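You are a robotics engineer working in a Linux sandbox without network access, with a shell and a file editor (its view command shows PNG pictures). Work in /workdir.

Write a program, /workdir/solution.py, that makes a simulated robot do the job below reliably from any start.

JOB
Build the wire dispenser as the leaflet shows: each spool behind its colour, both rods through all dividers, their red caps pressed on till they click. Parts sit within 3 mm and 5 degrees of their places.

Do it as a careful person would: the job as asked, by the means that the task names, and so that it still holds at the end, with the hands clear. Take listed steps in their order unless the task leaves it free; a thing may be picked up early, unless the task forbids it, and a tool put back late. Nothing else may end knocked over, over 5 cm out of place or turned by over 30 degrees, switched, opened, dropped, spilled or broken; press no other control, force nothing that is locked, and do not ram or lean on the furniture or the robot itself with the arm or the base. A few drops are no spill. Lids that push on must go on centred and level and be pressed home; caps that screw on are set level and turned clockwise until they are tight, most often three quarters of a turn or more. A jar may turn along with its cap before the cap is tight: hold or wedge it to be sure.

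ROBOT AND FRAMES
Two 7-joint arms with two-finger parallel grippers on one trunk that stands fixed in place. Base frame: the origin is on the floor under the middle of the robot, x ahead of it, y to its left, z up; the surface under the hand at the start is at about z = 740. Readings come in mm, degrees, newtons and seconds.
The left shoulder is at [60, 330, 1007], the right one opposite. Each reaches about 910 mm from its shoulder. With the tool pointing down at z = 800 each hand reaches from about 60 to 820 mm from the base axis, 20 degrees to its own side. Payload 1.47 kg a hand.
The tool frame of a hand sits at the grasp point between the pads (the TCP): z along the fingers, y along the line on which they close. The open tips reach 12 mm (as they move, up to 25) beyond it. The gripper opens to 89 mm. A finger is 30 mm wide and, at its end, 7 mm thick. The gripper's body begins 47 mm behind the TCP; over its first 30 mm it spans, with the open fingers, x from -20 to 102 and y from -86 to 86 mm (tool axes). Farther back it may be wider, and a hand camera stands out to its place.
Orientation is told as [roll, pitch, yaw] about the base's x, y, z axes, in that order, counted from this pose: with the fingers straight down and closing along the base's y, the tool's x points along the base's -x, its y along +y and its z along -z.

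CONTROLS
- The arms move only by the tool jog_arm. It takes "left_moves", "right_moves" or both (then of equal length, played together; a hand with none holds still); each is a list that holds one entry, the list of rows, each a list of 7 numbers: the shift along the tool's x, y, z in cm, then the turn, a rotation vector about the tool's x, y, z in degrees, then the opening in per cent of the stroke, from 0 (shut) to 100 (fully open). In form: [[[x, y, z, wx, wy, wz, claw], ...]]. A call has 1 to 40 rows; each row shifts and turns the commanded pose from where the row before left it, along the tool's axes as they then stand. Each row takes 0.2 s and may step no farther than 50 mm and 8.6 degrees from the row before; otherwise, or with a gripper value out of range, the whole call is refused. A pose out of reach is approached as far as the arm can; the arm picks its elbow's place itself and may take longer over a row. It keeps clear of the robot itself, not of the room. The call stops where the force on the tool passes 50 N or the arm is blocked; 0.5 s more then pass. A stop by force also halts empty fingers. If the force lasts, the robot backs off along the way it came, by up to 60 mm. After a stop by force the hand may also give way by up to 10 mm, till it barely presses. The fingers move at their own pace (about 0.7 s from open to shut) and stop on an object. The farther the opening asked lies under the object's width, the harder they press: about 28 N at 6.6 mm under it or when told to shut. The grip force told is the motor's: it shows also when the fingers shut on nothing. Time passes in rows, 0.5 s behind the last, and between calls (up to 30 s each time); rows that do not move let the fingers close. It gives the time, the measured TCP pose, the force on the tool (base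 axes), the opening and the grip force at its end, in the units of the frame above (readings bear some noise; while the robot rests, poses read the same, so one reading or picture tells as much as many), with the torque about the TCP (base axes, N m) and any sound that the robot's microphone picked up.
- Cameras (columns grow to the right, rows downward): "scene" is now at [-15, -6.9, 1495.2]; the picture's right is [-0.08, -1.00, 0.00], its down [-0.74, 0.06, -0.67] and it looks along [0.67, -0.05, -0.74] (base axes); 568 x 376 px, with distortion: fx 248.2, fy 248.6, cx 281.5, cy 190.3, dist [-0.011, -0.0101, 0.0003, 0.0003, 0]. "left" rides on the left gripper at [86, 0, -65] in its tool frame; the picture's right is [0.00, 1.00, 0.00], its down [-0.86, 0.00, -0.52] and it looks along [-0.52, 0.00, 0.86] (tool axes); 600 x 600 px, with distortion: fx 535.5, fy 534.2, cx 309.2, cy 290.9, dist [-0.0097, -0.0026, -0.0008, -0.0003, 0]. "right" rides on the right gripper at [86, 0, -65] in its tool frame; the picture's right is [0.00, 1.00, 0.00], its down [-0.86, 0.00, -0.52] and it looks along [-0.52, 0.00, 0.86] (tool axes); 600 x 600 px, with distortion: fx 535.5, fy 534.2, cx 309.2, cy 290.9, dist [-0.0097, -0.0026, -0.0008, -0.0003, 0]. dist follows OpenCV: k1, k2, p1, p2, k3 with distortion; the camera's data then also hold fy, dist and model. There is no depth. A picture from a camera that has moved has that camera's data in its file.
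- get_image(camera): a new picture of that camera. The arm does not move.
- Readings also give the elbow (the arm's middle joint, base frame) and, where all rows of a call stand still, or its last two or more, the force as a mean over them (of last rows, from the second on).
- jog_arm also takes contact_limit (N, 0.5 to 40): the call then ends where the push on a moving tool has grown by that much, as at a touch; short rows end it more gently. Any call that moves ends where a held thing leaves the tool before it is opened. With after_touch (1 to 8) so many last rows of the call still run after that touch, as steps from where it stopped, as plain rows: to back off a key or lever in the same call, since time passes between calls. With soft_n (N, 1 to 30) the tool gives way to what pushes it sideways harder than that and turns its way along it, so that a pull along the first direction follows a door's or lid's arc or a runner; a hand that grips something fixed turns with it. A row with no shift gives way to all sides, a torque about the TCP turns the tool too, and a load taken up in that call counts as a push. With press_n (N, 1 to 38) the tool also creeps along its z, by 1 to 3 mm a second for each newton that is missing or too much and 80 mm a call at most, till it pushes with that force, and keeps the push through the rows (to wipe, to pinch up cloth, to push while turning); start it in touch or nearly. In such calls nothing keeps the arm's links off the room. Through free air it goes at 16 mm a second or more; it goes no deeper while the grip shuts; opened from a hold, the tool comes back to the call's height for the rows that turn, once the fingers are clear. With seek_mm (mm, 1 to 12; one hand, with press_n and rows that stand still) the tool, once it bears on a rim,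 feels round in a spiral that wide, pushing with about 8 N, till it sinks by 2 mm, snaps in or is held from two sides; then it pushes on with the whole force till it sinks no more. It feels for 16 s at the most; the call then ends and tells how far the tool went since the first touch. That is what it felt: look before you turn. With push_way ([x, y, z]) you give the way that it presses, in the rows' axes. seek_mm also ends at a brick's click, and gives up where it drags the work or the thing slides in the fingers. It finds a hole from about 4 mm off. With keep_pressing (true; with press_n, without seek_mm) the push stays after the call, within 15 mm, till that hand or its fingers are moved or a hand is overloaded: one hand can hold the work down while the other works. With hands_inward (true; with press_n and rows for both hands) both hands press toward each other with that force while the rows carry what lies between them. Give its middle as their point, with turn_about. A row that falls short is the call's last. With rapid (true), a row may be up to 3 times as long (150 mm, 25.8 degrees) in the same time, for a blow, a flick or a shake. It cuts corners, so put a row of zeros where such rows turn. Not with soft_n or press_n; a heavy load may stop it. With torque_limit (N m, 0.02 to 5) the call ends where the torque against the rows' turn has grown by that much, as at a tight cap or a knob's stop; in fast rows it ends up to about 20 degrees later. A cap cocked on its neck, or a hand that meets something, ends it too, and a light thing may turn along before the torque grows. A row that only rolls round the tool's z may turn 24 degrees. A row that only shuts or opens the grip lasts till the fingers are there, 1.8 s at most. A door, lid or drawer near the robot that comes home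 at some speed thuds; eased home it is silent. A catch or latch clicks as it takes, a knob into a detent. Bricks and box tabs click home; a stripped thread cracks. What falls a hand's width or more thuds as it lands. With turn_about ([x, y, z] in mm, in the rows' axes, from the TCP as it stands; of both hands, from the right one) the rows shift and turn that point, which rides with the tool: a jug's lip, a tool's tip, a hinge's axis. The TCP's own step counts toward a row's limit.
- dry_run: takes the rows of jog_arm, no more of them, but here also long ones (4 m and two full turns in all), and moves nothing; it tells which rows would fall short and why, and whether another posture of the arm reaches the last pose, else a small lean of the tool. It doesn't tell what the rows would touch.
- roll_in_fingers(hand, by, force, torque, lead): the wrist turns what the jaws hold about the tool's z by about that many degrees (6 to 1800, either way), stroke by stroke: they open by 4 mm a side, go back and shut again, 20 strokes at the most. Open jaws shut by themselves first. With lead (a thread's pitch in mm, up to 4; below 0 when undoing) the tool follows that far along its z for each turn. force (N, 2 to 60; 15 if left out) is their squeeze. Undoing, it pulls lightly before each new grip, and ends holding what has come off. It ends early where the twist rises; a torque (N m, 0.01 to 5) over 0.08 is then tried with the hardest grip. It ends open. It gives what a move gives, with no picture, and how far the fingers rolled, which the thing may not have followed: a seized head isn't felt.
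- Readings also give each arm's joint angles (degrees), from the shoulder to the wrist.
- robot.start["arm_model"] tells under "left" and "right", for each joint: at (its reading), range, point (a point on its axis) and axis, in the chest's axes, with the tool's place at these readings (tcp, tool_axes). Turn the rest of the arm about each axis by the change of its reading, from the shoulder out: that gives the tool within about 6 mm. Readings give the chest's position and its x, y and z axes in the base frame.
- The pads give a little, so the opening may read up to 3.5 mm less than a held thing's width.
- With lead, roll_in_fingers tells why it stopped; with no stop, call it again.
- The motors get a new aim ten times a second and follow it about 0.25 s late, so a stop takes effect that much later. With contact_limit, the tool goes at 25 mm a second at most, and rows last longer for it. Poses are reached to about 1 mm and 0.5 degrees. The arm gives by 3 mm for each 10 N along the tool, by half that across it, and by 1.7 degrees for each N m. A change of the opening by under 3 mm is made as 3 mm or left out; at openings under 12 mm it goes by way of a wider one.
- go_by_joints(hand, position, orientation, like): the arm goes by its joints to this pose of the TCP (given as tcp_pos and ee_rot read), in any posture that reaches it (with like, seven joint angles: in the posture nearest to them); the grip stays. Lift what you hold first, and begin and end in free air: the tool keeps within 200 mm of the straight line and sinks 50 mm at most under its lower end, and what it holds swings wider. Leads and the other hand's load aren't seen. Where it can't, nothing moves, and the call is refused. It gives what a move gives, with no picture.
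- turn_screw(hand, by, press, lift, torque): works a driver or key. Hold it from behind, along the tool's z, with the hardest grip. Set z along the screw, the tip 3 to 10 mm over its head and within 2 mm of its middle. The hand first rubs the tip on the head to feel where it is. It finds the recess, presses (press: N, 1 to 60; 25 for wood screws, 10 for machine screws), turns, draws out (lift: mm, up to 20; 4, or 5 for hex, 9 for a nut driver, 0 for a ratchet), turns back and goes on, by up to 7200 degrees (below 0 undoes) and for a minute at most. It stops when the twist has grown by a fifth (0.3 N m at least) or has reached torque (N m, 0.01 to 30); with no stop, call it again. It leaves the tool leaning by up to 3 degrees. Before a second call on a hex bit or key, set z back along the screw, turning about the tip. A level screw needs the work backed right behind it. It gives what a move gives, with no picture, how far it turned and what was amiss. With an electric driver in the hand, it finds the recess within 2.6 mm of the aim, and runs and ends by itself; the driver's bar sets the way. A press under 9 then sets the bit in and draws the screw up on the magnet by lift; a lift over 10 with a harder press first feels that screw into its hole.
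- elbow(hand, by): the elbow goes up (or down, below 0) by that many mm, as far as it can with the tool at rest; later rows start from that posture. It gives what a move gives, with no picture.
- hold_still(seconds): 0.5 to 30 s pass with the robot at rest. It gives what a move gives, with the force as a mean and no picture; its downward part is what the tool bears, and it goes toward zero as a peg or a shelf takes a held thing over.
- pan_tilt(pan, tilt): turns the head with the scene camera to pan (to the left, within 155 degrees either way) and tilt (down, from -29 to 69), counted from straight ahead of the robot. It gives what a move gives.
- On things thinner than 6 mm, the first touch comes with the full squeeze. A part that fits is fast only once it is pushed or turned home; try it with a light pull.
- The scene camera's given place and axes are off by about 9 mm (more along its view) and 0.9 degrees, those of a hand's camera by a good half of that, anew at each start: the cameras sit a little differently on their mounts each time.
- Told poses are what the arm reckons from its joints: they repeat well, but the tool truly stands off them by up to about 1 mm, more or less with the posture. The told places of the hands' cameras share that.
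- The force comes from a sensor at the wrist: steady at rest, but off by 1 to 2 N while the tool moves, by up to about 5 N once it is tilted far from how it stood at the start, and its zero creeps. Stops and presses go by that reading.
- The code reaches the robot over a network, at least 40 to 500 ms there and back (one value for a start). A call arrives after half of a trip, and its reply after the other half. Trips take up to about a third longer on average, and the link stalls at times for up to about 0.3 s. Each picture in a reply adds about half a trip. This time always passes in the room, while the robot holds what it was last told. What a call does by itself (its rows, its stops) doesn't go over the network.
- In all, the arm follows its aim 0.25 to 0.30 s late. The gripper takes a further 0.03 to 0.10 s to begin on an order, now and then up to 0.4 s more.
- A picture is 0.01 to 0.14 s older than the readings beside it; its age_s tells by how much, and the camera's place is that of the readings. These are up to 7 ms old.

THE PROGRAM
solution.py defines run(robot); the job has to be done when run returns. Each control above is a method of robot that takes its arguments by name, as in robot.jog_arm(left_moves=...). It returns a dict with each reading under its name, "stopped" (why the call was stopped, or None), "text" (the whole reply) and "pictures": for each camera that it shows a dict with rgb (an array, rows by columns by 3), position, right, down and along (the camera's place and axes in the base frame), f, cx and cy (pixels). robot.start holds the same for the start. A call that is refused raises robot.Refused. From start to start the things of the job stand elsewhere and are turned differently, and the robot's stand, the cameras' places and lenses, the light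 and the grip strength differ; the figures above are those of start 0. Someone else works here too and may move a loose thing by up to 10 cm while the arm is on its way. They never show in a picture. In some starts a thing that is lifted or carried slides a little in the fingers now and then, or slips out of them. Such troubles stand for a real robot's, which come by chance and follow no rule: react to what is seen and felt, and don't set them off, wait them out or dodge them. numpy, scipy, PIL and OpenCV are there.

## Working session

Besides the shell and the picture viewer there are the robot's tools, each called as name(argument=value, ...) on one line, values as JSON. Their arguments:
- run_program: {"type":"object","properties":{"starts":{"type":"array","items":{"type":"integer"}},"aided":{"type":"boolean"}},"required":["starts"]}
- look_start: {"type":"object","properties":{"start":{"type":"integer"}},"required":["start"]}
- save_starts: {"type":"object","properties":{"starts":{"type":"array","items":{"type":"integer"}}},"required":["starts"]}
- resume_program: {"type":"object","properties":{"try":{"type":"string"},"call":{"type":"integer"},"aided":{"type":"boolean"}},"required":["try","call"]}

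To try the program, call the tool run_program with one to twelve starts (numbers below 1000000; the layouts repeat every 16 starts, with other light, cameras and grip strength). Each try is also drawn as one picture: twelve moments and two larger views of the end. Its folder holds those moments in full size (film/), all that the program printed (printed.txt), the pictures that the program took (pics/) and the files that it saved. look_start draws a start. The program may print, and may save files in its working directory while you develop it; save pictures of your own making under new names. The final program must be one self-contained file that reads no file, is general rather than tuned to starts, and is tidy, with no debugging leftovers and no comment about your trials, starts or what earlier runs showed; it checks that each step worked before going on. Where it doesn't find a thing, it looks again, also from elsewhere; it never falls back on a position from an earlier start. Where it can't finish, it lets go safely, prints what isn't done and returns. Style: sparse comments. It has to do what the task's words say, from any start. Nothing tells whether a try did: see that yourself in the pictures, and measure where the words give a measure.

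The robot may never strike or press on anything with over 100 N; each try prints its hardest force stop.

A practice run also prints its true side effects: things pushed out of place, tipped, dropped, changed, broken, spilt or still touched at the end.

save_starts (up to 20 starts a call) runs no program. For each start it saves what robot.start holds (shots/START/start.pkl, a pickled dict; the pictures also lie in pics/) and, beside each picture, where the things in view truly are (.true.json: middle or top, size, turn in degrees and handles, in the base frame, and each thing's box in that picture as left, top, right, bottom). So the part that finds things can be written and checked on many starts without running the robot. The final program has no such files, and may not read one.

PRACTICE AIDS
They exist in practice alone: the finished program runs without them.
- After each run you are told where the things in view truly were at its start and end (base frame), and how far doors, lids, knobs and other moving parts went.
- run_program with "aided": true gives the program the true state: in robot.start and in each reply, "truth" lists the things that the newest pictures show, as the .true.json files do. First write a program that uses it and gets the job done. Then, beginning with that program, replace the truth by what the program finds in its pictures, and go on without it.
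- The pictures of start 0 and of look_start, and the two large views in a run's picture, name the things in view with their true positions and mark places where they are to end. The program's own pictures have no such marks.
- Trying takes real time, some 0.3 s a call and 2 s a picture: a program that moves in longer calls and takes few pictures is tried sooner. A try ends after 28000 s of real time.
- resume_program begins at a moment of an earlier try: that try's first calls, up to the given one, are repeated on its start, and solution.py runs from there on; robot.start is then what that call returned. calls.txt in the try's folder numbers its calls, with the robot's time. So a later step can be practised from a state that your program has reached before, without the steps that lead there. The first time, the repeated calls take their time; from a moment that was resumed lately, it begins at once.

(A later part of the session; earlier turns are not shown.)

```bash
cd /workdir && cat src/10_geom.py src/20_shapes.py src/65_rescue.py
```

```text
"""Builds the wire dispenser: dividers, spools, rods, caps. Lengths in mm, angles in degrees."""
import collections
import contextlib
import itertools

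import cv2
import numpy as np
from scipy.optimize import least_squares, linear_sum_assignment
from scipy.spatial.transform import Rotation

TABLE_Z = 740.0
BASE_H = 22.0
SLOT_DEPTH = 14.0
PITCH = 35.0
SLOTS = [(2.5 - i) * PITCH for i in range(6)]
BAYS = [(2 - i) * PITCH for i in range(5)]
DIVIDER_H = 82.0
TOP = DIVIDER_H - SLOT_DEPTH
HOLE_X, HOLE_Z = 23.0, TOP - 11.0
AXLE_Z = TOP - 38.0
OUTER = SLOTS[0] + 4.0
SHAFT, HEAD = 197.0, 15.0
CAP_L, BORE = 17.0, 11.5
END_PLAY = 0.8
STROKE = 88.8
UPPER_ARM_L, FOREARM_L, WRIST_L, HAND_L = 298.0, 351.0, 76.0, 247.0
ELBOW_OUT = {'left': 350.0, 'right': 500.0}
HUES = {'red': 0.0, 'yellow': 46.0, 'green': 150.0, 'blue': 216.0}
COLOURS = [*HUES, 'black']


class Trouble(Exception):
    pass


class BaseLost(Trouble):
    pass


class OutOfReach(Trouble):
    pass


class Slipped(Trouble):
    def __init__(self, arm):
        super().__init__(f'a part slipped out of the {arm.name} hand')
        self.arm = arm


# ---------------------------------------------------------------- poses (4 x 4)

def frame(p=(0, 0, 0), R=np.eye(3)):
    T = np.eye(4)
    T[:3, :3], T[:3, 3] = R, p
    return T


def shift(x=0.0, y=0.0, z=0.0):
    return frame((x, y, z))


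def turn(x=0.0, y=0.0, z=0.0):
    return frame(R=Rotation.from_rotvec([x, y, z], degrees=True).as_matrix())


def nudge(v):
    return shift(*v[:3]) @ turn(*v[3:6])


def jolted(pose, offsets):
    """The pose nudged by each of many offsets."""
    out = np.tile(np.eye(4), (len(offsets), 1, 1))
    out[:, :3, 3], out[:, :3, :3] = offsets[:, :3], Rotation.from_rotvec(offsets[:, 3:], degrees=True).as_matrix()
    return pose @ out


def offset(T):
    return np.r_[T[:3, 3], Rotation.from_matrix(T[:3, :3]).as_rotvec(degrees=True)]


def inv(T):
    return frame(-T[:3, :3].T @ T[:3, 3], T[:3, :3].T)


def apply(T, P):
    return np.asarray(P, float) @ T[:3, :3].T + T[:3, 3]


def heading(T):
    return np.degrees(np.arctan2(T[1, 0] - T[0, 1], T[0, 0] + T[1, 1]))


def level(T):
    return shift(*T[:3, 3]) @ turn(z=heading(T))


def wrap(angle, period=360.0):
    return (angle + period / 2) % period - period / 2


def unit(v):
    return v / np.maximum(np.linalg.norm(v, axis=-1, keepdims=True), 1e-9)


def apart(A, B):
    return np.linalg.norm(A[:3, 3] - B[:3, 3])


DOWN = frame(R=np.diag([-1.0, 1.0, -1.0]))


def tool(yaw, lean=0.0):
    """Fingers down at this yaw, then swung toward the camera's side by lean."""
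    return turn(z=yaw) @ DOWN @ turn(y=lean)


def tip_reach(opening):
    return 25.0 - 13.0 * (opening / STROKE) ** 2.6


def pinch(point, yaw, lean, opening):
    """The tool pose that puts the fingertips at this point."""
    return shift(*point) @ tool(yaw, lean) @ shift(z=-tip_reach(opening))


def off_vertical(axis):
    return np.degrees(np.arccos(np.clip(axis[2], -1, 1)))


# ---------------------------------------------------------------- edge models of the parts

class Shape:
    """Edge points with their tangents and the normals of the two faces that meet there."""

    def __init__(self, boxes, shiny=False):
        self.boxes, self.shiny = boxes, shiny
        self.rows, self.tubes = np.zeros((0, 4, 3)), []
        lo, hi = np.min(boxes, (0, 1)), np.max(boxes, (0, 1))
        self.middle, self.radius = (lo + hi) / 2, max(hi - lo) / 2

    def line(self, a, b, n1, n2, gap=4.0):
        a, b = np.array(a, float), np.array(b, float)
        length = np.linalg.norm(b - a)
        count = max(3, int(length / gap))
        end = min(2.0, 0.3 * length) / length
        self.add([(a + (b - a) * t, unit(b - a), n1, n2) for t in np.linspace(end, 1 - end, count)])

    def outline(self, corners, normal, side=1.0, gap=4.0):
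        corners = np.array(corners, float)
        for a, b in zip(corners, np.roll(corners, -1, 0)):
            wall = unit(np.cross(b - a, normal)) * side if side else normal
            self.line(a, b, normal, wall, gap)

    def rim(self, centre, radius, facing, side=1.0, count=32):
        face = np.array([0.0, facing, 0.0])
        for a in np.arange(count) * 2 * np.pi / count:
            out = np.array([np.cos(a), 0.0, np.sin(a)])
            self.add([(centre + radius * out, (-out[2], 0, out[0]), face, out * side if side else face)])

    def tube(self, radius, y0, y1, gap=4.0):
        self.tubes += [(radius, y) for y in np.linspace(y0, y1, max(2, int(abs(y1 - y0) / gap)))]

    def add(self, rows):
        self.rows = np.concatenate([self.rows, np.array(rows, float)])

    def seen_from(self, eye):
        P, T, N1, N2 = self.rows.transpose(1, 0, 2)
        sight = unit(eye - P)
        a, b = (sight * N1).sum(1), (sight * N2).sum(1)
        # A crease beside a face seen at a grazing angle blurs into that face's far edge.
        keep = (np.maximum(a, b) > 0.12) & ~((np.minimum(a, b) > 0.0) & (np.minimum(a, b) < 0.15))
        P, T = P[keep], T[keep]
        if self.tubes:
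            radius, y = np.array(self.tubes).T
            spread = np.arccos(np.minimum(radius / np.hypot(eye[0], eye[2]), 1.0))
            for way in (-1, 1):
                a = np.arctan2(eye[2], eye[0]) + way * spread
                P = np.vstack([P, np.c_[radius * np.cos(a), y, radius * np.sin(a)]])
                T = np.vstack([T, np.tile([0.0, 1.0, 0.0], (len(y), 1))])
        return P, T

    def lowest(self, pose):
        return apply(pose, self.rows[:, 0])[:, 2].min()

    def solid(self, pose, grow=1.0):
        return [(pose, np.array(lo) - grow, np.array(hi) + grow) for lo, hi in self.boxes]


class Group:
    """Several parts as one model; those that are not outlined only hide the others."""
    shiny = False

    def __init__(self, parts, outlined):
        self.parts, self.outlined = parts, outlined

    def seen_from(self, eye):
        points, tangents = [], []
        for i, (shape, pose) in enumerate(self.parts):
            if shape in self.outlined:
                P, T = shape.seen_from(apply(inv(pose), eye))
                P = apply(pose, P)
                keep = ~hidden(eye, P, solids_of(self.parts[:i] + self.parts[i + 1:]))
                points.append(P[keep])
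                tangents.append(T[keep] @ pose[:3, :3].T)
        return np.vstack(points), np.vstack(tangents)


def solids_of(parts, within=np.eye(4)):
    return [solid for shape, pose in parts for solid in shape.solid(within @ pose)]


def rectangle(x0, x1, y0, y1):
    return [(x0, y0, 0), (x1, y0, 0), (x1, y1, 0), (x0, y1, 0)]


def base_shape():
    """Origin in the middle of the top; the colour tags lie along the -x edge."""
    s, up = Shape([((-58, -108, -BASE_H), (58, 108, 0))]), (0, 0, 1)
    s.outline(rectangle(-57.85, 57.85, -107.6, 107.6), up, 0, 5.0)
    for y in SLOTS:
        s.outline(rectangle(-42.45, 42.45, y - 4.42, y + 4.42), up, 0, 8.0)
    for y in BAYS:
        s.line((-46, y - 12, 0.2), (-46, y + 12, 0.2), up, up)
        for side in (-12, 12):
            s.line((-58, y + side, 0.2), (-46, y + side, 0.2), up, up)
    return s


def divider_shape():
    """Origin in the middle of the foot; y runs through the sheet."""
    s = Shape([((-42, -4, 0), (42, 4, DIVIDER_H))])
    half = [(41.9, 0), (41.9, 75.8), (35, 82), (9, 82), (4.5, 74), (4.5, 40)]
    ring = half + [(-x, z) for x, z in half[::-1]]
    for facing in (-1, 1):
        s.outline([(x, 3.95 * facing, z) for x, z in ring], (0, facing, 0), -facing, 3.0)
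        for x in (-HOLE_X, HOLE_X):
            s.rim(np.array([x, 4.0 * facing, DIVIDER_H - 11]), 3.8, facing, 0, 12)
    ring = np.array([(x, 0, z) for x, z in ring], float)
    walls = unit(np.cross(np.roll(ring, -1, 0) - ring, (0, -1, 0)))
    for i, corner in enumerate(ring):
        s.line(corner - (0, 4, 0), corner + (0, 4, 0), walls[i - 1], walls[i], 2.0)
    return s


def spool_shape():
    """Origin in the middle; y is the axis."""
    s = Shape([((-25, -12.5, -25), (25, 12.5, 25))])
    for facing in (-1, 1):
        s.rim(np.array([0, 12.5 * facing, 0]), 25.0, facing, count=56)
        s.rim(np.array([0, 12.5 * facing, 0]), 17.5, facing, 0, 24)
        s.tube(25.0, 10.8 * facing, 11.8 * facing)
        s.tube(4.0, 15.3 * facing, 16.3 * facing)
    s.tube(22.3, -7, 7, 2.5)
    return s


def rod_shape():
    """Origin at the head's shoulder; y runs to the tip."""
    s = Shape([((-3, 0, -3), (3, SHAFT, 3)), ((-8, -HEAD, -8), (8, 0, 8))], shiny=True)
    s.tube(3.0, 3, SHAFT - 4, 3.0)
    s.tube(8.0, -HEAD + 2, -2, 2.0)
    s.rim(np.zeros(3), 8.0, 1, count=24)
    s.rim(np.array([0, -HEAD, 0]), 7.6, -1, count=24)
    s.rim(np.array([0, SHAFT, 0]), 1.4, 1, count=8)
    return s


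def head_shape(y, radius, facing):
    """A rod's head with one of its two rims."""
    s = Shape([((-8, -HEAD, -8), (8, 0, 8))])
    s.tube(8.0, -HEAD + 2, -2, 1.5)
    s.rim(np.array([0, y, 0]), radius, facing, count=40)
    return s


def cap_shape():
    """Origin in the middle; the bore opens toward -y."""
    s = Shape([((-8, -CAP_L / 2, -8), (8, CAP_L / 2, 8))])
    s.tube(7.95, -7, 6.5, 1.5)
    s.rim(np.array([0, -CAP_L / 2, 0]), 7.9, -1, count=36)
    s.rim(np.array([0, CAP_L / 2 - 0.3, 0]), 7.5, 1, count=36)
    s.rim(np.array([0, -CAP_L / 2, 0]), 3.3, -1, 0, 16)
    return s


BASE, DIVIDER, SPOOL, ROD, CAP = base_shape(), divider_shape(), spool_shape(), rod_shape(), cap_shape()
ROD_HEAD, ROD_SHOULDER = head_shape(-HEAD, 7.6, -1), head_shape(0, 8.0, 1)


def hand_solid(pose, opening):
    o, tip = opening / 2, tip_reach(opening)
    boxes = [((-35, -90, -160), (35, 90, -40))]
    for lo, hi in (((-16, o - 0.5, tip - 20), (16, o + 8.5, tip + 1)), ((-17, o - 0.5, -45), (17, o + 24, tip - 17))):
        boxes += [(lo, hi), ((lo[0], -hi[1], lo[2]), (hi[0], -lo[1], hi[2]))]
    return [(pose, np.array(lo, float), np.array(hi, float)) for lo, hi in boxes]


def hand_points(opening):
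    """Points all through a hand, its camera and its wrist, in the tool's frame."""
    o, tip, points = opening / 2, tip_reach(opening), []
    for lo, hi, gap in (((-15, o, tip - 14), (15, o + 7, tip), 7), ((-16, o + 2, -45), (16, o + 22, tip - 18), 9),
                        ((-20, 0, -80), (20, 86, -47), 10), ((20, 0, -100), (102, 36, -47), 10),
                        ((-42, 0, -330), (42, 42, -100), 21)):
        points += itertools.product(*(np.linspace(a, b, int((b - a) / gap) + 2) for a, b in zip(lo, hi)))
    return np.vstack([points, np.multiply(points, (1, -1, 1))])


def within(P, solids, grow):
    out = np.zeros(len(P), bool)
    for pose, lo, hi in solids:
        Q = apply(inv(pose), P)
        out |= ((Q > lo - grow) & (Q < hi + grow)).all(1)
    return out


def hidden(eye, P, solids):
    out = np.zeros(len(P), bool)
    for pose, lo, hi in solids:
        back = inv(pose)
        start = apply(back, eye)
        way = apply(back, P) - start
        way[np.abs(way) < 1e-9] = 1e-9
        a, b = (lo - start) / way, (hi - start) / way
        enter, leave = np.minimum(a, b).max(1), np.maximum(a, b).min(1)
        out |= (enter < leave) & (enter < 1) & (leave > 0)
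    return out



# ---------------------------------------------------------------- parts that have fallen

# A way to take a fallen part: the grasp in the part's frame, and how the part is then set on the table.
Hold = collections.namedtuple('Hold', 'grasp width rest cost')


def divider_holds():
    upright, flat = np.eye(4), shift(z=4) @ turn(x=90) @ shift(z=-DIVIDER_H / 2)
    for yaw, lean, ahead in itertools.product((0, 90, 180, 270), (-20, -10, 0, 15, 30, 42), (-12, 0, 14)):
        width, stands = 84 if yaw % 180 else DIVIDER_H, yaw == 90 and lean < 0
        tips = apply(turn(z=yaw), (-ahead, 0, 0.8 + 15 * abs(np.sin(np.radians(lean)))))
        yield Hold(inv(flat) @ pinch(tips, yaw, lean, width - 2), width, upright if stands else flat,
                   abs(lean) / 8 + (0 if stands else 12) + (ahead != 14 * stands))
    for lean in range(-15, 80, 15):
        yield Hold(pinch(DIVIDER.middle, 180, lean, 8) @ shift(z=-24), 8, upright, abs(lean) / 30)


def spool_holds():
    for lean, y in ((72, -3), (72, 2), (60, -2), (45, -2), (25, -2), (0, 0)):
        yield Hold(pinch((0, y, 0 if lean > 30 else -6), 90, lean, 50), 50, shift(z=25), 2 + (y > 0))
    for z in (11, 16):
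        yield Hold(pinch((0, 0, z), 180, 0, 25), 25, shift(z=25), z / 10)


def rod_holds():
    for y, z, lean in itertools.product((85, 50, 25, 125), (-6, -3), (0, 15)):
        yield Hold(pinch((0, y, z), 270, lean, 6), 6, shift(z=8), abs(y - 85) / 30 + z / 3 + 2)


def cap_holds():
    for lean, point in ((65, (0, -1, 7)), (45, (0, -1, 3.5)), (25, (0, 0, -0.5)), (0, (0, 0, -4))):
        yield Hold(pinch(point, 90, lean, 16), 16, shift(z=8), 0)


class Rescue:
    """Looks for a step's part however it lies, and sets it up on a free place if it cannot be taken there."""

    def __init__(self, step):
        self.step, self.bench, self.shape = step, step.bench, step.shape
        self.views, self.parts, self.failed = [], [], []

    def middle(self, pose):
        return apply(pose, self.shape.middle)

    def finds(self, spots):
        for spot in spots:
            self.views, self.parts = [], []
            with contextlib.suppress(OutOfReach):
                for pose in sorted(self.survey(spot, 380), key=self.handy):
                    pose = pose if self.handy(pose) else self.set_right(pose)
                    if pose is not None:
                        yield pose

    def remember(self, view):
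        view.solids += BASE.solid(self.bench.base, 3)
        classes = masks(view)
        del view.solids[-1]
        self.views.append((view, np.float32(classes['table']), np.float32(classes['leaflet'])))

    def survey(self, spot, distance):
        """The loose parts of this kind around the spot, the nearest first."""
        bench, step, arm = self.bench, self.step, self.bench.free_hand(spot[1])
        views = [bench.look_at(arm, spot, distance, 180, slant, roll) for slant, roll in ((0, 0), (-12, 26), (-12, -26))]
        for view in views:
            self.remember(view)
            view.solids += solids_of(bench.parts[1:], bench.base)
        guesses = [found[0] for found in step.detect(views[0], bench.table_z)]
        guesses += tumbled(self.shape, views[0], step.colour_class, step.attitudes, bench.table_z)
        poses = [pose for pose in confirmed(self.shape, views, guesses, bench.table_z) if not step.is_placed(pose)]
        self.parts = poses + [old for old in self.parts if np.linalg.norm(self.middle(old) - spot) > 70
                              and all(np.linalg.norm(self.middle(old) - self.middle(new)) > 15 for new in poses)]
        log('  survey', [(self.middle(p).round(1).tolist(), round(off_vertical(p[:3, 1])), self.handy(p)) for p in poses]) #dbg
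        for p in poses[:3]: keep('survey', views, self.shape, p, []) #dbg
        return sorted(poses, key=lambda pose: np.linalg.norm(self.middle(pose) - spot))

    def crowding(self, P, part):
        """A cost for putting something at the points P; endless where that is sure to hit a thing."""
        bench, height = self.bench, P[:, 2] - self.bench.table_z
        solids = solids_of(bench.parts, bench.base) + solids_of([(self.shape, p) for p in self.parts if p is not part])
        if height.min() < -1 or within(P, solids, -2).any():
            return np.inf
        # The leaflet leans back from where its foot shows on the table.
        foot, low = P - height[:, None] * (0.3, 0, 1), P[height < 16.5]
        cost, bare = min(6, within(P, solids, 7).sum() / 10), np.zeros(len(low), bool)
        for view, table, leaflet in self.views:
            bare |= view.inside(view.project(low)) & (sample(table, view.project(low)) > 0.9)
        on_leaflet = [sum(view.inside(view.project(Q)) * (2 * sample(leaflet, view.project(Q)) - 1) for view, _, leaflet in self.views) > 0
                      for Q in (foot, foot + (12, 0, 0))]
        return np.inf if on_leaflet[0].any() else cost + 3 * on_leaflet[1].any() + min(20, 2 * np.sum(~bare))

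    def handy(self, pose):
        """Whether the step can take the part as it lies."""
        step = self.step
        if not step.lies_well(pose) or self.bench.in_assembly(self.middle(pose)):
            return False
        try:
            goal = step.upright(pose) @ step.grasp_for(step.upright(pose))
        except OutOfReach:
            return False
        return self.crowding(apply(shift(z=4) @ goal, hand_points(step.width + 11)), pose) < np.inf

    def set_right(self, pose):
        """Takes the part and sets it down until it is handy. Returns its pose then, or None."""
        for _ in range(8):
            spot = self.middle(pose)
            pose = next(iter(self.survey(spot, 280)), None)
            if pose is None or np.linalg.norm(self.middle(pose) - spot) > 110:
                return None
            if self.handy(pose):
                return pose
            cost, arm, pose, hold = min(self.options(pose), key=lambda o: o[0], default=(np.inf, None, None, None))
            if cost == np.inf:
                log('  no hold') #dbg
                return None
            log('  hold', round(cost, 1), arm.name, hold.width, hold.cost, offset(pose @ hold.grasp @ DOWN)) #dbg
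            self.look_for_room(arm)
            if self.take(arm, pose, hold):
                pose = self.set_down(arm, hold.rest)
        return None

    def options(self, part):
        for pose, hold in itertools.product(self.step.twins(part), self.step.holds):
            goal = pose @ hold.grasp
            tilt = off_vertical(-goal[:3, 2])
            if tilt > 50 or any(np.linalg.norm(offset(inv(goal) @ other)) < 16 for other in self.failed):
                continue
            hand = hand_points(min(hold.width + 9, STROKE))
            cost = hold.cost + tilt / 12 + self.crowding(apply(goal, np.vstack([hand, hand[::7] - (0, 0, 45)])), part)
            for arm in self.bench.rig.arms:
                if arm.reaches(goal, 4) and arm.reaches(shift(z=120) @ goal, 4):
                    twist = abs(wrap(heading(goal @ DOWN) - arm.easy_yaw(goal)))
                    across = max(0, -arm.side * goal[1, 3])
                    yield cost + twist / 90 + max(0, twist - 150) / 4 + across / 40, arm, pose, hold

    def take(self, arm, pose, hold):
        bench, goal = self.bench, pose @ hold.grasp
        try:
            bench.send(arm, shift(z=50) @ goal @ shift(z=-45), min(hold.width + 9, STROKE))
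            if not arm.move(goal @ shift(z=-45), step=4, touch=4):
                raise Trouble('the hand met something on the way down')
            seen, share = fit(self.shape, [arm.look()], pose, (1.5, 1.5, 1.5, 0.5, 0.5, 0.5), (), (10, 6, 3, 2))
            log('  close', offset(inv(pose) @ seen), round(share, 2)) #dbg
            if share > 0.55:
                pose = seen
                arm.go(pose @ hold.grasp @ shift(z=-40), step=4)
            bench.hold(arm, self.shape, pose, hold.grasp, hold.width)
            if not arm.move(shift(*self.step.way_out(pose)) @ arm.aim, step=4, touch=7):
                bench.let_go(arm)
                raise Trouble('the part is caught')
            return True
        except Slipped:
            raise
        except Trouble as trouble: #dbg
            log('  !', trouble) #dbg
            self.failed.append(goal); arm.go(shift(z=50) @ arm.aim); return False #dbg
        except Trouble:
            self.failed.append(goal)
            arm.go(shift(z=50) @ arm.aim)
            return False

    def look_for_room(self, arm):
        self.remember(self.bench.look_at(arm, (self.bench.base[0, 3] - 170, self.bench.base[1, 3], self.bench.table_z), 420))

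    def set_down(self, arm, rest):
        """Sets the held part on a bare place before the base, with the fingers pointing inward."""
        bench, grasp = self.bench, inv(arm.held)
        yaw = 180 - 90 * arm.side
        rest = turn(z=yaw - heading(rest @ grasp @ DOWN)) @ rest
        rest[:2, 3] -= self.middle(rest)[:2]
        outline = apply(rest, self.shape.rows[::5, 0])
        room = np.vstack([(outline + (x, y, 0)) * (1, 1, 0) + (0, 0, 2) for x in (-25, 25) for y in (-45, 0, 45)])
        P = np.vstack([room, apply(rest @ grasp, hand_points(arm.width)) + (0, 0, 3)])
        places = [shift(bench.base[0, 3] - x, bench.base[1, 3] + arm.side * y, bench.table_z)
                  for y in (30, -30, 90, -90, 150) for x in (155, 190, 225)]
        pose = min(places, key=lambda place: self.crowding(apply(place, P), None)) @ rest
        goal = pose @ grasp
        log('  set down', offset(pose), self.crowding(apply(pose @ inv(rest), P), None)) #dbg
        above = shift(*goal[:2, 3], bench.table_z + 210) @ tool(yaw)
        bench.send(arm, above)
        arm.travel(shift(z=50) @ goal, above[2, 3])
        if arm.move(shift(z=8) @ goal, step=5, touch=3, rest=0):
            arm.move(shift(z=-12) @ goal, step=1.2, touch=2.5)
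        log('  landed', offset(inv(pose) @ arm.load)) #dbg
        arm.go(shift(z=0.5) @ arm.aim)
        bench.let_go(arm, 55)
        arm.travel(above @ shift(x=-60), above[2, 3])
        return pose
```

```bash
cd /workdir && cat src/30_view.py src/40_find.py src/45_stray.py
```

```text
# ---------------------------------------------------------------- pictures

class View:
    """A picture with its camera's pose and the solids known to stand in it, all in one frame."""

    def __init__(self, picture, mount=np.eye(4), gains=np.ones(3), solids=()):
        u, _, vt = np.linalg.svd(np.array([picture[k] for k in ('right', 'down', 'along')], float).T)
        self.told = frame(picture['position'], u @ vt)
        self.pose = self.told @ mount
        self.focal = np.array([picture['f'], picture.get('fy', picture['f'])], float)
        self.centre = np.array([picture['cx'], picture['cy']], float)
        self.dist = np.array(picture.get('dist', np.zeros(5)), float)
        self.solids = list(solids)
        rgb = cv2.GaussianBlur(np.asarray(picture['rgb'], np.float32), (0, 0), 0.8) * np.float32(gains)
        self.rgb = rgb * np.float32(70.0 / max(rgb.mean(), 1.0))
        self.size = np.array(rgb.shape[1::-1])
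        self.hsv = cv2.cvtColor(cv2.GaussianBlur(self.rgb, (0, 0), 0.9), cv2.COLOR_RGB2HSV)
        # Highlights on steel leave the tint alone, so shiny parts are outlined in it.
        self.tint = 2.5 * (self.rgb - 0.92 * self.rgb.mean(2, keepdims=True))
        self.gradients = {}

    @property
    def eye(self):
        return self.pose[:3, 3]

    def move_by(self, T):
        self.pose = T @ self.pose
        self.solids = [(T @ pose, lo, hi) for pose, lo, hi in self.solids]

    def project(self, P):
        q = (np.asarray(P, float) - self.eye) @ self.pose[:3, :3]
        depth = np.maximum(q[..., 2], 1.0)
        x, y = np.clip(q[..., 0] / depth, -1.6, 1.6), np.clip(q[..., 1] / depth, -1.6, 1.6)
        k1, k2, p1, p2, k3 = self.dist
        r2 = x * x + y * y
        g = 1 + r2 * (k1 + r2 * (k2 + r2 * k3))
        bent = np.stack([x * g + 2 * p1 * x * y + p2 * (r2 + 2 * x * x),
                         y * g + p1 * (r2 + 2 * y * y) + 2 * p2 * x * y], -1)
        return bent * self.focal + self.centre

    def on_level(self, uv, z):
        K = np.array([[self.focal[0], 0, self.centre[0]], [0, self.focal[1], self.centre[1]], [0, 0, 1]])
        flat = cv2.undistortPoints(np.array(uv, float).reshape(-1, 1, 2), K, self.dist)[:, 0]
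        ray = np.c_[flat, np.ones(len(flat))] @ self.pose[:3, :3].T
        return self.eye + ray * ((z - self.eye[2]) / np.minimum(ray[:, 2], -0.05))[:, None]

    def inside(self, uv, margin=0):
        return ((uv >= margin) & (uv <= self.size - 1 - margin)).all(-1)

    def shows(self, P, solids=(), margin=4):
        return self.inside(self.project(P), margin) & ~hidden(self.eye, P, self.solids + list(solids))

    def colour_at(self, P):
        return sample(self.rgb, self.project(P))

    def slopes(self, blur, shiny):
        if (blur, shiny) not in self.gradients:
            soft = cv2.GaussianBlur(self.tint / 80 if shiny else np.log(self.rgb + 12), (0, 0), blur)
            self.gradients[blur, shiny] = [cv2.Sobel(soft, -1, *d) * blur / 8 for d in ((1, 0), (0, 1))]
        return self.gradients[blur, shiny]

    def plan(self, z, step):
        """The picture as a map of the level z: the points, their colours, and which of them are seen."""
        rim = self.on_level(np.array([(0, 0), (0, 1), (1, 0), (1, 1)]) * (self.size - 1), z)[:, :2]
        lo, hi = np.maximum(rim.min(0), self.eye[:2] - 450), np.minimum(rim.max(0), self.eye[:2] + 450)
        x, y = np.meshgrid(np.arange(lo[0], hi[0], step), np.arange(lo[1], hi[1], step))
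        P = np.stack([x, y, np.full_like(x, z)], -1)
        return P, self.colour_at(P), self.shows(P.reshape(-1, 3), margin=1).reshape(x.shape)


def sample(image, uv):
    uv = np.asarray(uv, np.float32)
    flat = uv.reshape(-1, 2)
    padded = np.resize(flat, (len(flat) // 1000 + 1, 1000, 2))
    out = cv2.remap(image, padded, None, cv2.INTER_LINEAR, borderMode=cv2.BORDER_REPLICATE)
    return out.reshape(-1, *image.shape[2:])[:len(flat)].reshape(*uv.shape[:-1], *image.shape[2:])


def visible_edges(shape, view, pose, solids):
    P, T = shape.seen_from(apply(inv(pose), view.eye))
    keep = view.shows(apply(pose, P), solids, margin=6)
    return P[keep], T[keep]


def find_edges(shape, view, pose, P, T, reach):
    """For each model point, the best colour step within reach pixels across its edge."""
    uv = view.project(apply(pose, P))
    along = unit(view.project(apply(pose, P + 0.3 * T)) - uv)
    across = np.c_[-along[:, 1], along[:, 0]]
    s = np.arange(-reach - 1, reach + 1.01, 0.5)
    grid = uv[:, None] + s[:, None] * across[:, None]
    image = view.tint if shape.shiny else view.rgb
    profile = np.mean([sample(image, grid + k * along[:, None]) for k in (-2, -1, 0, 1, 2)], 0)
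    step = np.linalg.norm(profile[:, 2:] - profile[:, :-2], axis=2)
    floor = 0.035 * np.linalg.norm(profile[:, 2:-2], axis=2) + (3.0 if shape.shiny else 1.5)
    a, b, c, s = step[:, :-2], step[:, 1:-1], step[:, 2:], s[2:-2]
    merit = np.where((b >= a) & (b >= c) & (b > floor), np.sqrt(b) * np.exp(-0.7 * (s / reach) ** 2), 0)
    i = np.arange(len(P)), merit.argmax(1)
    at = s[i[1]] + 0.25 * (a[i] - c[i]) / np.minimum(a[i] - 2 * b[i] + c[i], -1e-6)
    return uv + at[:, None] * across, across, merit[i] > 0, at


def misfit(view, pose, P, uv, across):
    return ((view.project(apply(pose, P)) - uv) * across).sum(1)


def match(shape, view, pose, solids, reach):
    P, T = visible_edges(shape, view, pose, solids)
    if not len(P):
        return P, np.zeros((0, 2)), np.zeros((0, 2))
    uv, across, found, _ = find_edges(shape, view, pose, P, T, reach)
    return P[found], uv[found], across[found]


def support(shape, views, pose, solids=()):
    """The share of the model's visible edge points that lie on an edge in the pictures."""
    hits = []
    for view in views:
        P, T = visible_edges(shape, view, pose, solids)
        if len(P):
            _, _, found, at = find_edges(shape, view, pose, P, T, 3)
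            hits += list(found & (np.abs(at) < 1.3))
    return np.sum(hits) / max(len(hits), 20)


def solve(residuals, x, prior, scale):
    """Gauss-Newton with Cauchy weights; prior is the spread allowed to each unknown."""
    for _ in range(4):
        r = residuals(x)
        J = np.stack([(residuals(x + 1e-3 * e) - r) / 1e-3 for e in np.eye(len(x))], 1)
        w = 1 / (1 + (r / scale) ** 2) / max(scale, 1.0) ** 2 if scale else np.ones(len(r))
        x = x - np.linalg.solve(J.T @ (J * w[:, None]) + np.diag(prior ** -2.0), J.T @ (w * r) + x / prior ** 2)
    return x


def fit(shape, views, pose, prior, solids=(), reaches=(8, 5, 3, 2)):
    x, prior = np.zeros(6), np.array(prior, float)
    for reach in reaches:
        pairs = [(view, match(shape, view, pose @ nudge(x), solids, reach)) for view in views]

        def residuals(x):
            at = pose @ nudge(x)
            return np.concatenate([misfit(view, at, *m) for view, m in pairs])

        x = solve(residuals, x, prior, max(0.6, reach / 4))
    pose = pose @ nudge(x)
    return pose, support(shape, views, pose, solids)


def edge_strength(gx, gy, c, s, floor):
    """From -1 to 1: how plainly the slopes gx, gy show an edge that runs along (c, s)."""
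    across, along = np.linalg.norm(gy * c - gx * s, axis=-1), np.linalg.norm(gx * c + gy * s, axis=-1)
    return (across - along) / (across + along + floor)


def outline_score(shape, view, trials, P, T, blur):
    gx, gy = view.slopes(blur, shape.shiny)
    uv, ahead = (view.project(np.einsum('nij,mj->nmi', trials[:, :3, :3], Q) + trials[:, None, :3, 3])
                 for Q in (P, P + T))
    along = unit(ahead - uv)
    return (view.inside(uv) * edge_strength(sample(gx, uv), sample(gy, uv), along[..., :1], along[..., 1:], 0.12)).mean(1)


def vote(shape, views, pose, trials, solids=(), blur=2.0):
    """How well the outline lies on edges at each of the trial poses near pose."""
    total = np.zeros(len(trials))
    for view in views:
        P, T = visible_edges(shape, view, pose, solids)
        if len(P) >= 8:
            pick = np.linspace(0, len(P) - 1, min(len(P), 110)).astype(int)
            total += outline_score(shape, view, trials, P[pick], T[pick], blur)
    return total


def search(shape, views, pose, spans, prior, solids=(), keep=4):
    """Tries a grid of offsets (half span, step) about pose and fits the best few."""
    axes = [np.arange(-span, span + 1e-6, step) if span else [0.0] for span, step in spans]
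    grid = np.array(list(itertools.product(*axes)))
    trials = jolted(pose, grid)
    score, steps, fits = vote(shape, views, pose, trials, solids), np.array([s for _, s in spans]), []
    for _ in range(keep):
        best = score.argmax()
        fits.append(fit(shape, views, trials[best], prior, solids, (6, 4, 3, 2)))
        score[(np.abs(grid - grid[best]) < 1.5 * steps + 1e-6).all(1)] = -np.inf
    return max(fits, key=lambda f: f[1])


# ---------------------------------------------------------------- finding things

def traits(rgb):
    """Blueness and greyness, which hardly depend on the light."""
    log = np.log(rgb + 4)
    blue = log[..., 2] - log[..., 0]
    return blue, log.mean(-1)


def spot_base(view, top_z, loaded):
    """Candidate poses of the base, by matching its plan against the picture's."""
    step = 2.0
    P, rgb, seen = view.plan(top_z, step)
    blue, light = traits(rgb)
    table = np.median(np.sort(blue[seen])[seen.sum() // 2:])
    plain = np.clip((table - blue) / 0.45, 0, 1)
    bright = np.clip((light - np.median(light[seen]) + 0.35) / 0.35, 0, 1)
    tinted = np.clip((np.ptp(np.log(rgb + 4), axis=-1) - 0.75) / 0.4, 0, 1)
    grey = np.where(seen, 2 * plain * bright * (1 - tinted) - 1, 0).astype(np.float32)
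    half = 70
    grey = cv2.copyMakeBorder(grey, half, half, half, half, cv2.BORDER_CONSTANT)
    u, v = np.meshgrid(*[np.arange(-half, half + 1) * step] * 2)
    found = []
    for yaw in range(-180, 180, 4):
        c, s = np.cos(np.radians(yaw)), np.sin(np.radians(yaw))
        x, y = c * u + s * v, c * v - s * u
        plate = (abs(x) < 58) & (abs(y) < 108)
        middle = (abs(x) < 42) & (abs(y) < OUTER)
        tags = plate & (x < -46) & (abs(y) < 82) & (abs(wrap(y, PITCH)) < 12)
        slots = middle & (abs(wrap(y + PITCH / 2, PITCH)) < 4.4)
        around = (abs(x) < 68) & (abs(y) < 118) & ~plate
        margin = plate & ~tags & ~middle
        pattern = margin / margin.sum() - 0.6 * around / around.sum() - 0.4 * tags / tags.sum()
        if not loaded:
            pattern += 0.5 * (middle & ~slots) / (middle & ~slots).sum() - 0.5 * slots / slots.sum()
        score = cv2.matchTemplate(grey, pattern.astype(np.float32), cv2.TM_CCORR)
        at = np.unravel_index(score.argmax(), score.shape)
        found.append((score[at] / (2 if loaded else 3), shift(*P[at]) @ turn(z=yaw)))
    found.sort(key=lambda f: -f[0])
    return [pose for score, pose in found[:3] if score > 0.35]


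def base_in(view, top_z, load=()):
    model = Group([(BASE, np.eye(4)), *load], (BASE,))
    prior = (10, 10, 1.0 if load else 10, 0.5, 0.5, 4)
    # Until a camera is calibrated, the base may show well above or below its true level.
    for rise in (0,) if load else (0, 12, -12, 24, -24):
        fits = [fit(model, [view], pose, prior, (), (10, 6, 3, 2)) for pose in spot_base(view, top_z + rise, bool(load))]
        pose, share = max(fits, key=lambda f: f[1], default=(None, 0))
        if share > (0.8 if load else 0.7):
            return pose
    return None


def calibrate(views, poses):
    """The camera's true seat on the hand and the base's pose, from the base as found in each view."""
    pairs = [match(BASE, view, pose, (), 2) for view, pose in zip(views, poses)]
    mount, base = inv(views[0].told) @ views[0].pose, level(poses[0])
    prior = np.r_[7, 7, 10, 0.7, 0.7, 0.7, 20, 20, 20, 0.1, 0.1, 5, [0.35, 0.35, 0.35, 0.08, 0.08, 0.08] * len(views)]

    def residuals(x):
        out = []
        for view, pair, wobble in zip(views, pairs, x[12:].reshape(-1, 6)):
            view.pose = view.told @ mount @ nudge(x[:6])
            out.append(misfit(view, base @ nudge(x[6:12]) @ nudge(wobble), *pair))
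        return np.concatenate(out)

    x = solve(residuals, solve(residuals, np.zeros(len(prior)), prior, None), prior, 0.8)
    if np.median(np.abs(residuals(x))) > 0.7 or np.abs(x[12:] / prior[12:]).max() > 6:
        return None
    return mount @ nudge(x[:6]), level(base @ nudge(x[6:12]))


def white_gains(view, base):
    P = apply(base, [(x, y, 0) for x in range(-36, 37, 8) for y in BAYS])
    grey = np.median(view.colour_at(P[view.shows(P)]), 0)
    return grey.mean() / grey


def colour_costs(rgb, white):
    """How unlike each of the five colours a sample is."""
    hue, saturation, value = cv2.cvtColor(np.float32([[rgb]]), cv2.COLOR_RGB2HSV)[0, 0]
    chroma = saturation * value / white
    pale = max(0.0, 1 - chroma / 0.16)
    return [abs(wrap(hue - h)) / 40 + 2 * pale for h in HUES.values()] + [chroma / 0.12 + max(0, value / white - 0.55)]


def tag_colours(view, base):
    """The colour of each bay, from left to right."""
    white = np.median(view.colour_at(apply(base, [(-40, y, 0) for y in BAYS])))
    tags = [np.median(view.colour_at(apply(base, [(x, y + d, 0) for x in (-55, -52, -49) for d in (-7, 0, 7)])), 0)
            for y in BAYS]
    costs = np.array([colour_costs(rgb, white) for rgb in tags])
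    return [COLOURS[i] for i in linear_sum_assignment(costs)[1]]


def wire_colour(view, pose):
    eye = apply(inv(pose), view.eye)
    angles = np.arctan2(eye[2], eye[0]) + np.linspace(-0.7, 0.7, 9)

    def band(radius, ys):
        return view.colour_at(apply(pose, [(radius * np.cos(a), y, radius * np.sin(a)) for a in angles for y in ys]))

    white = np.percentile(band(25, (-11.3, 11.3)).min(1), 65)
    wire = np.median(band(22.3, (-4, -2, 0, 2, 4)), 0)
    costs = colour_costs(wire, white)
    return COLOURS[int(np.argmin(costs))] if min(costs) < 1.2 and white > 1.25 * wire.min() else None


def masks(view):
    """Pixel classes; the leaflet and the known solids are left out of the others."""
    hue, saturation, value = cv2.split(view.hsv)
    table = (abs(wrap(hue - 212)) < 22) & (saturation > 0.2)
    level_v, level_s = (np.median(c[table]) if table.any() else np.median(c) for c in (value, saturation))
    u, v = np.meshgrid(*(np.arange(0, n, 4) for n in view.size))
    ground = view.on_level(np.c_[u.ravel(), v.ravel()], TABLE_Z)
    free = cv2.resize(np.uint8(~hidden(view.eye, ground, view.solids)).reshape(u.shape), tuple(view.size))
    paper, leaflet = np.uint8((saturation < 0.16) & (value > 0.85 * level_v)) * free, np.zeros_like(free)
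    paper = cv2.morphologyEx(cv2.morphologyEx(paper, cv2.MORPH_CLOSE, np.ones((5, 5))), cv2.MORPH_OPEN, np.ones((5, 5)))
    for outline in cv2.findContours(paper, cv2.RETR_EXTERNAL, cv2.CHAIN_APPROX_SIMPLE)[0]:
        if cv2.contourArea(outline) > 4000 and not view.inside(outline[:, 0], 2).all():
            cv2.fillConvexPoly(leaflet, cv2.convexHull(outline), 1)
    classes = {
        'red': (abs(wrap(hue)) < 14) & (saturation > 0.4) & (value > 0.35 * level_v),
        'yellow': (abs(hue - 47) < 9) & (saturation > 0.62) & (value > 0.3 * level_v),
        'green': (abs(hue - 150) < 22) & (saturation > 0.45) & (value > 0.25 * level_v),
        'blue': (abs(hue - 218) < 14) & (saturation > min(level_s + 0.14, 0.72)) & (value > 0.3 * level_v),
        'black': (value < 0.42 * level_v) & (saturation * value < 0.1 * level_v),
        'grey': (saturation < 0.55 * level_s) & (value < 0.85 * level_v) | (saturation * value < 0.09 * level_v),
        'plywood': (hue > 32.5) & (hue < 58) & (saturation > 0.17),
        'table': table & (saturation > 0.55 * level_s),
        'thing': ~table | (saturation < 0.55 * level_s),
    }
    return {'leaflet': leaflet > 0, **{name: mask & (free > leaflet) for name, mask in classes.items()}}


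def blobs(view, mask, z, least, most, thin=4.0):
    """Middles, at the level z, of the mask's patches whose area in mm2 lies in a range."""
    scale = (view.eye[2] - z) / view.focal[0]
    size = max(2, int(round(thin / scale)))
    mask = cv2.morphologyEx(np.uint8(mask), cv2.MORPH_CLOSE, np.ones((3, 3)))
    mask = cv2.morphologyEx(mask, cv2.MORPH_OPEN, cv2.getStructuringElement(cv2.MORPH_ELLIPSE, (size, size)))
    _, _, stats, middles = cv2.connectedComponentsWithStats(mask)
    out = []
    for area, uv in zip(stats[1:, cv2.CC_STAT_AREA], middles[1:]):
        P = view.on_level(uv, z)[0]
        if least < area * (((P - view.eye) @ view.pose[:3, 2]) / view.focal[0]) ** 2 < most:
            out.append(P)
    return out


def any_heading(shape, view, P, headings, spans, prior, keep=3):
    """Like search, for a thing of unknown heading near the point P."""
    grid = np.array(list(itertools.product(*[np.arange(-s, s + 1e-6, d) for s, d in spans])))
    best = []
    for yaw in headings:
        pose = shift(*P) @ turn(z=yaw)
        trials = np.tile(pose, (len(grid), 1, 1))
        trials[:, :3, 3] = apply(pose, grid)
        score = vote(shape, [view], pose, trials)
        best.append((score.max(), trials[score.argmax()]))
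    best.sort(key=lambda b: -b[0])
    return max((fit(shape, [view], pose, prior) for _, pose in best[:keep]), key=lambda f: f[1])


def distinct(found, gap):
    out = []
    for item in sorted(found, key=lambda f: -f[1]):
        if all(apart(item[0], other[0]) > gap for other in out):
            out.append(item)
    return out


def upright_dividers(view, table_z):
    wood, step, found = masks(view)['plywood'], 1.5, []
    P, rgb, seen = view.plan(table_z + 86, step)
    warm = (sample(np.float32(wood), view.project(P)) * seen).astype(np.float32)
    soft = cv2.GaussianBlur(np.log(rgb + 12), (0, 0), 0.7)
    gx, gy = (cv2.Sobel(soft, -1, *d) / 8 for d in ((1, 0), (0, 1)))
    u, v = np.meshgrid(*[np.arange(-30, 31) * step] * 2)
    best, heads = np.zeros(warm.shape), np.zeros(warm.shape)
    for yaw in range(-90, 90, 3):
        c, s = np.cos(np.radians(yaw)), np.sin(np.radians(yaw))
        x, y = c * u + s * v, c * v - s * u
        ears = (abs(x) > 7) & (abs(x) < 40)
        edge = np.float32(seen * edge_strength(gx, gy, c, s, 0.04))
        sides = [ears * np.clip(1 - abs(y - side) / step, 0, 1) for side in (-4, 4)]
        ends = np.clip(1 - abs(abs(x) - 41) / 3, 0, 1) * (abs(y) < 3.5)
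        crown = ears * (abs(y) < 3.0) * 1.0
        a, b, tips, filled = (cv2.filter2D(image, -1, np.float32(k / k.sum()))
                              for image, k in ((edge, sides[0]), (edge, sides[1]), (-edge, ends), (warm, crown)))
        score = (0.5 * (a + b) + np.minimum(a, b) + 0.5 * tips) * (filled > 0.85)
        heads[score > best], best = yaw, np.maximum(best, score)
    for _ in range(14):
        at = np.unravel_index(best.argmax(), best.shape)
        if best[at] < 0.45:
            break
        pose = shift(*P[at][:2], table_z + 4) @ turn(z=heads[at])
        near = apply(inv(pose), P)
        best[(abs(near[..., 0]) < 50) & (abs(near[..., 1]) < 7)] = 0
        found.append(upright_divider([view], pose, 9))
    return distinct([f for f in found if f[1] > 0.62], 20)


def lower_part(pose):
    """What its neighbours and the rack may hide of a standing divider."""
    top = apply(pose, DIVIDER.rows[:, 0]).max(0)
    return [(shift(*top), np.array([-250, -250, -150.0]), np.array([250, 250, -26.0]))] if abs(pose[2, 1]) < 0.7 else []


def upright_divider(views, pose, span):
    return search(DIVIDER, views, pose, [(span, 3), (span / 2, 1.5), (3 * len(views), 3), (0, 1), (0, 1), (3, 3)],
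                  (5, 3, 3, 0.4, 0.4, 2), lower_part(pose), keep=2)


def rolling_spools(view, table_z):
    """Spools that stand on their rims, as (pose, support, colour)."""
    classes, found = masks(view), []
    for colour in COLOURS:
        for P in blobs(view, classes[colour], table_z + 46, 330, 1700, 8):
            sight = unit(P - view.eye)
            P = P + sight * (table_z + 29 - P[2]) / sight[2]
            pose, share = any_heading(SPOOL, view, P, range(-90, 90, 10), [(6, 3), (8, 2), (0, 1)], (5, 5, 3, 1, 0.01, 6))
            if share > 0.55 and wire_colour(view, pose) == colour:
                found.append((pose, share, colour))
    return distinct(found, 20)


def rolling_spool(views, pose, span):
    return search(SPOOL, views, pose, [(span, 2), (span, 1), (0, 1), (0, 1), (0, 1), (3, 3)], (4, 4, 4, 1.5, 0.01, 3), keep=2)


def lying_rods(view, table_z):
    classes, found = masks(view), []
    for P in (P for name in ('grey', 'black') for P in blobs(view, classes[name], table_z + 20, 90, 520, 9)):
        yaws = np.arange(-180, 180, 1.0)
        trials = [shift(*P) @ turn(z=yaw) @ shift(x, HEAD / 2, 0) for yaw in yaws for x in (-3, -1.5, 0, 1.5, 3)]
        sides = np.array([(x, y, 0) for x in (-3, 3) for y in np.arange(8, SHAFT - 5, 6.0)])
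        score = outline_score(ROD, view, np.array(trials), sides, np.tile([0, 1.0, 0], (len(sides), 1)), 1.2)
        if score.max() > 0.2:
            pose, share = lying_rod([view], trials[score.argmax()], 6)
            if share > 0.6 and steel(view, pose):
                found.append((pose, share))
    return distinct(found, 10)


def steel(view, pose):
    """Whether a grey shaft and a black head lie at this pose."""
    shaft, head = (apply(pose, [(0, y, 0) for y in ys]) for ys in (np.arange(8, SHAFT - 5, 5.0), (-11, -7.5, -4)))
    shaft = view.colour_at(shaft[view.shows(shaft)])
    if len(shaft) < 10:
        return False
    grey = np.mean(np.ptp(shaft, axis=1) < 0.35 * shaft.max(1)) > 0.7
    return grey and (not view.shows(head).all() or np.median(view.colour_at(head)) < 0.7 * np.median(shaft))


def lying_rod(views, pose, span):
    return search(ROD, views, pose, [(span / 2, 1), (span, 2), (6 * (len(views) > 1), 2), (0, 1), (0, 1), (1, 0.5)],
                  (3, 3, 6, 1.0, 0.01, 2), keep=2)


def lying_caps(view, table_z):
    found = []
    for P in blobs(view, masks(view)['red'], table_z + 16, 130, 480, 6):
        pose, share = any_heading(CAP, view, P, range(-90, 90, 10), [(2, 1), (2, 1), (0, 1)], (3, 3, 6, 2, 0.01, 8))
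        if share > 0.6:
            found.append((pose, share))
    return distinct(found, 10)


def lying_cap(views, pose, span):
    return search(CAP, views, pose, [(span, 1.5), (span, 1.5), (3, 1.5), (0, 1), (0, 1), (0, 1)], (3, 3, 4, 3, 0.01, 4), keep=2)


def bore_shows(view, pose):
    """Whether the cap's end that faces the camera has a dark hole."""
    y = np.sign(apply(inv(pose), view.eye)[1]) * CAP_L / 2
    hole, ring = (np.median(view.colour_at(apply(pose, [(r * np.cos(a), y, r * np.sin(a)) for a in range(12)]))[:, 0])
                  for r in (1.5, 5.5))
    log('  bore', round(hole / ring, 2)) #dbg
    return hole < 0.72 * ring


def attitudes(tilts, gap, spins=(0,)):
    """Orientations whose y axis is so far off the vertical, in all directions."""
    return [turn(z=way) @ turn(x=90 - tilt) @ turn(y=spin) for tilt in tilts for spin in spins
            for way in np.linspace(0, 360, int(360 * np.sin(np.radians(tilt)) / gap) + 1, endpoint=False)]


def tumbled(shape, view, colour, ways, table_z):
    """Rough poses of parts that lie any way round where the picture shows their colour."""
    step, level_z, pad = 1.5, table_z + 8, 200
    P, rgb, seen = view.plan(level_z, step)
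    fill = np.float32(sample(np.float32(masks(view)[colour]), view.project(P)) * seen)
    soft = cv2.GaussianBlur(np.log(rgb + 12), (0, 0), min(1.6, shape.radius / 10))
    gx, gy = (cv2.Sobel(soft, -1, *d) / 5 for d in ((1, 0), (0, 1)))
    layers = [seen * edge_strength(gx, gy, np.cos(a), np.sin(a), 0.12) for a in np.arange(16) * np.pi / 16]
    layers = np.pad(np.float32([*layers, fill]), ((0, 0), (pad, pad), (pad, pad)))
    stride = 2 if shape.radius > 20 else 1
    rows, columns = stride * np.array(np.nonzero(cv2.dilate(fill, np.ones((9, 9)))[::stride, ::stride] > 0.5))
    if not len(rows):
        return
    seeds, flat = np.ravel_multi_index((0, rows + pad, columns + pad), layers.shape), layers.ravel()
    best, winners = np.zeros(len(seeds)), np.zeros((len(seeds), 4, 4))
    for way, rise in itertools.product(ways, (5, 40, 85)):
        pose = way @ shift(*-shape.middle)
        pose[:3, 3] += (*view.eye[:2], table_z + rise - shape.lowest(pose))
        Q, T = shape.seen_from(apply(inv(pose), view.eye))
        pick = np.linspace(0, len(Q) - 1, 40).astype(int)
        spots = apply(pose, [Q[pick], Q[pick] + T[pick], 0.7 * Q[pick] + 0.3 * shape.middle]) - view.eye
        spots = spots[..., :2] / spots[..., 2:] * (level_z - view.eye[2]) / step
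        dx, dy = (spots[1] - spots[0]).T
        layer = np.round(np.arctan2(dy, dx) * 16 / np.pi).astype(int) % 16
        edges, inner = np.round(spots[[0, 2]]).astype(int) @ (1, layers.shape[2])
        score = flat[seeds + (edges + layer * layers[0].size)[:, None]].mean(0)
        score *= flat[seeds + (inner[::4] + 16 * layers[0].size)[:, None]].mean(0)
        winners[score > best], best = pose, np.maximum(best, score)
    for _ in range(16):
        i = best.argmax()
        if best[i] < 0.2:
            return
        pose, ray = winners[i].copy(), P[rows[i], columns[i]] - view.eye
        pose[:2, 3] += ray[:2] / ray[2] * (apply(pose, shape.middle)[2] - view.eye[2])
        best[np.hypot(rows - rows[i], columns - columns[i]) * step < 0.45 * shape.radius] = 0
        yield settle(shape, [view], pose, (3, 2))[0]


def settle(shape, views, pose, spreads=(4, 4, 3, 2, 1.5)):
    """Refines a rough pose in all six ways; its depth along the first view may be far off."""
    random, scale = np.random.default_rng(0), np.repeat([1, np.degrees(1 / shape.radius)], 3)
    centre, solids = shift(*shape.middle), lower_part(pose) if shape is DIVIDER else []
    best = fit(shape, views, pose, 5 * scale, solids, (5, 4, 3, 2))
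    for spread in spreads:
        offsets = random.normal(size=(500, 6)) * spread * scale * np.repeat([0.5, 1.5], 3)
        trials = jolted(pose @ centre, offsets) @ inv(centre)
        trials[:, :3, 3] += unit(apply(pose, shape.middle) - views[0].eye) * random.normal(size=(500, 1)) * 3 * spread
        trials[0] = pose
        pose = trials[vote(shape, views, pose, trials, solids, min(spread, max(1.5, shape.radius / 8))).argmax()]
    return max(best, fit(shape, views, pose, 5 * scale, solids, (5, 4, 3, 2)), key=lambda f: f[1])


def confirmed(shape, views, guesses, table_z):
    """Those of the guesses that all views agree on, refined."""
    found = []
    for pose in guesses:
        pose, share = settle(shape, views, pose)
        log('   guess', round(share, 2), apply(pose, shape.middle).round(), 'tilt', np.degrees(np.arccos(abs(pose[2, 1]))).round(), 'low', round(shape.lowest(pose) - table_z, 1)) #dbg
        if share > 0.62 and shape.lowest(pose) > table_z - 4 and (shape is not ROD or steel(views[0], pose)):
            found.append((pose @ shift(*shape.middle), share))
    return [pose @ shift(*-shape.middle) for pose, _ in distinct(found, min(20, shape.radius))]
```

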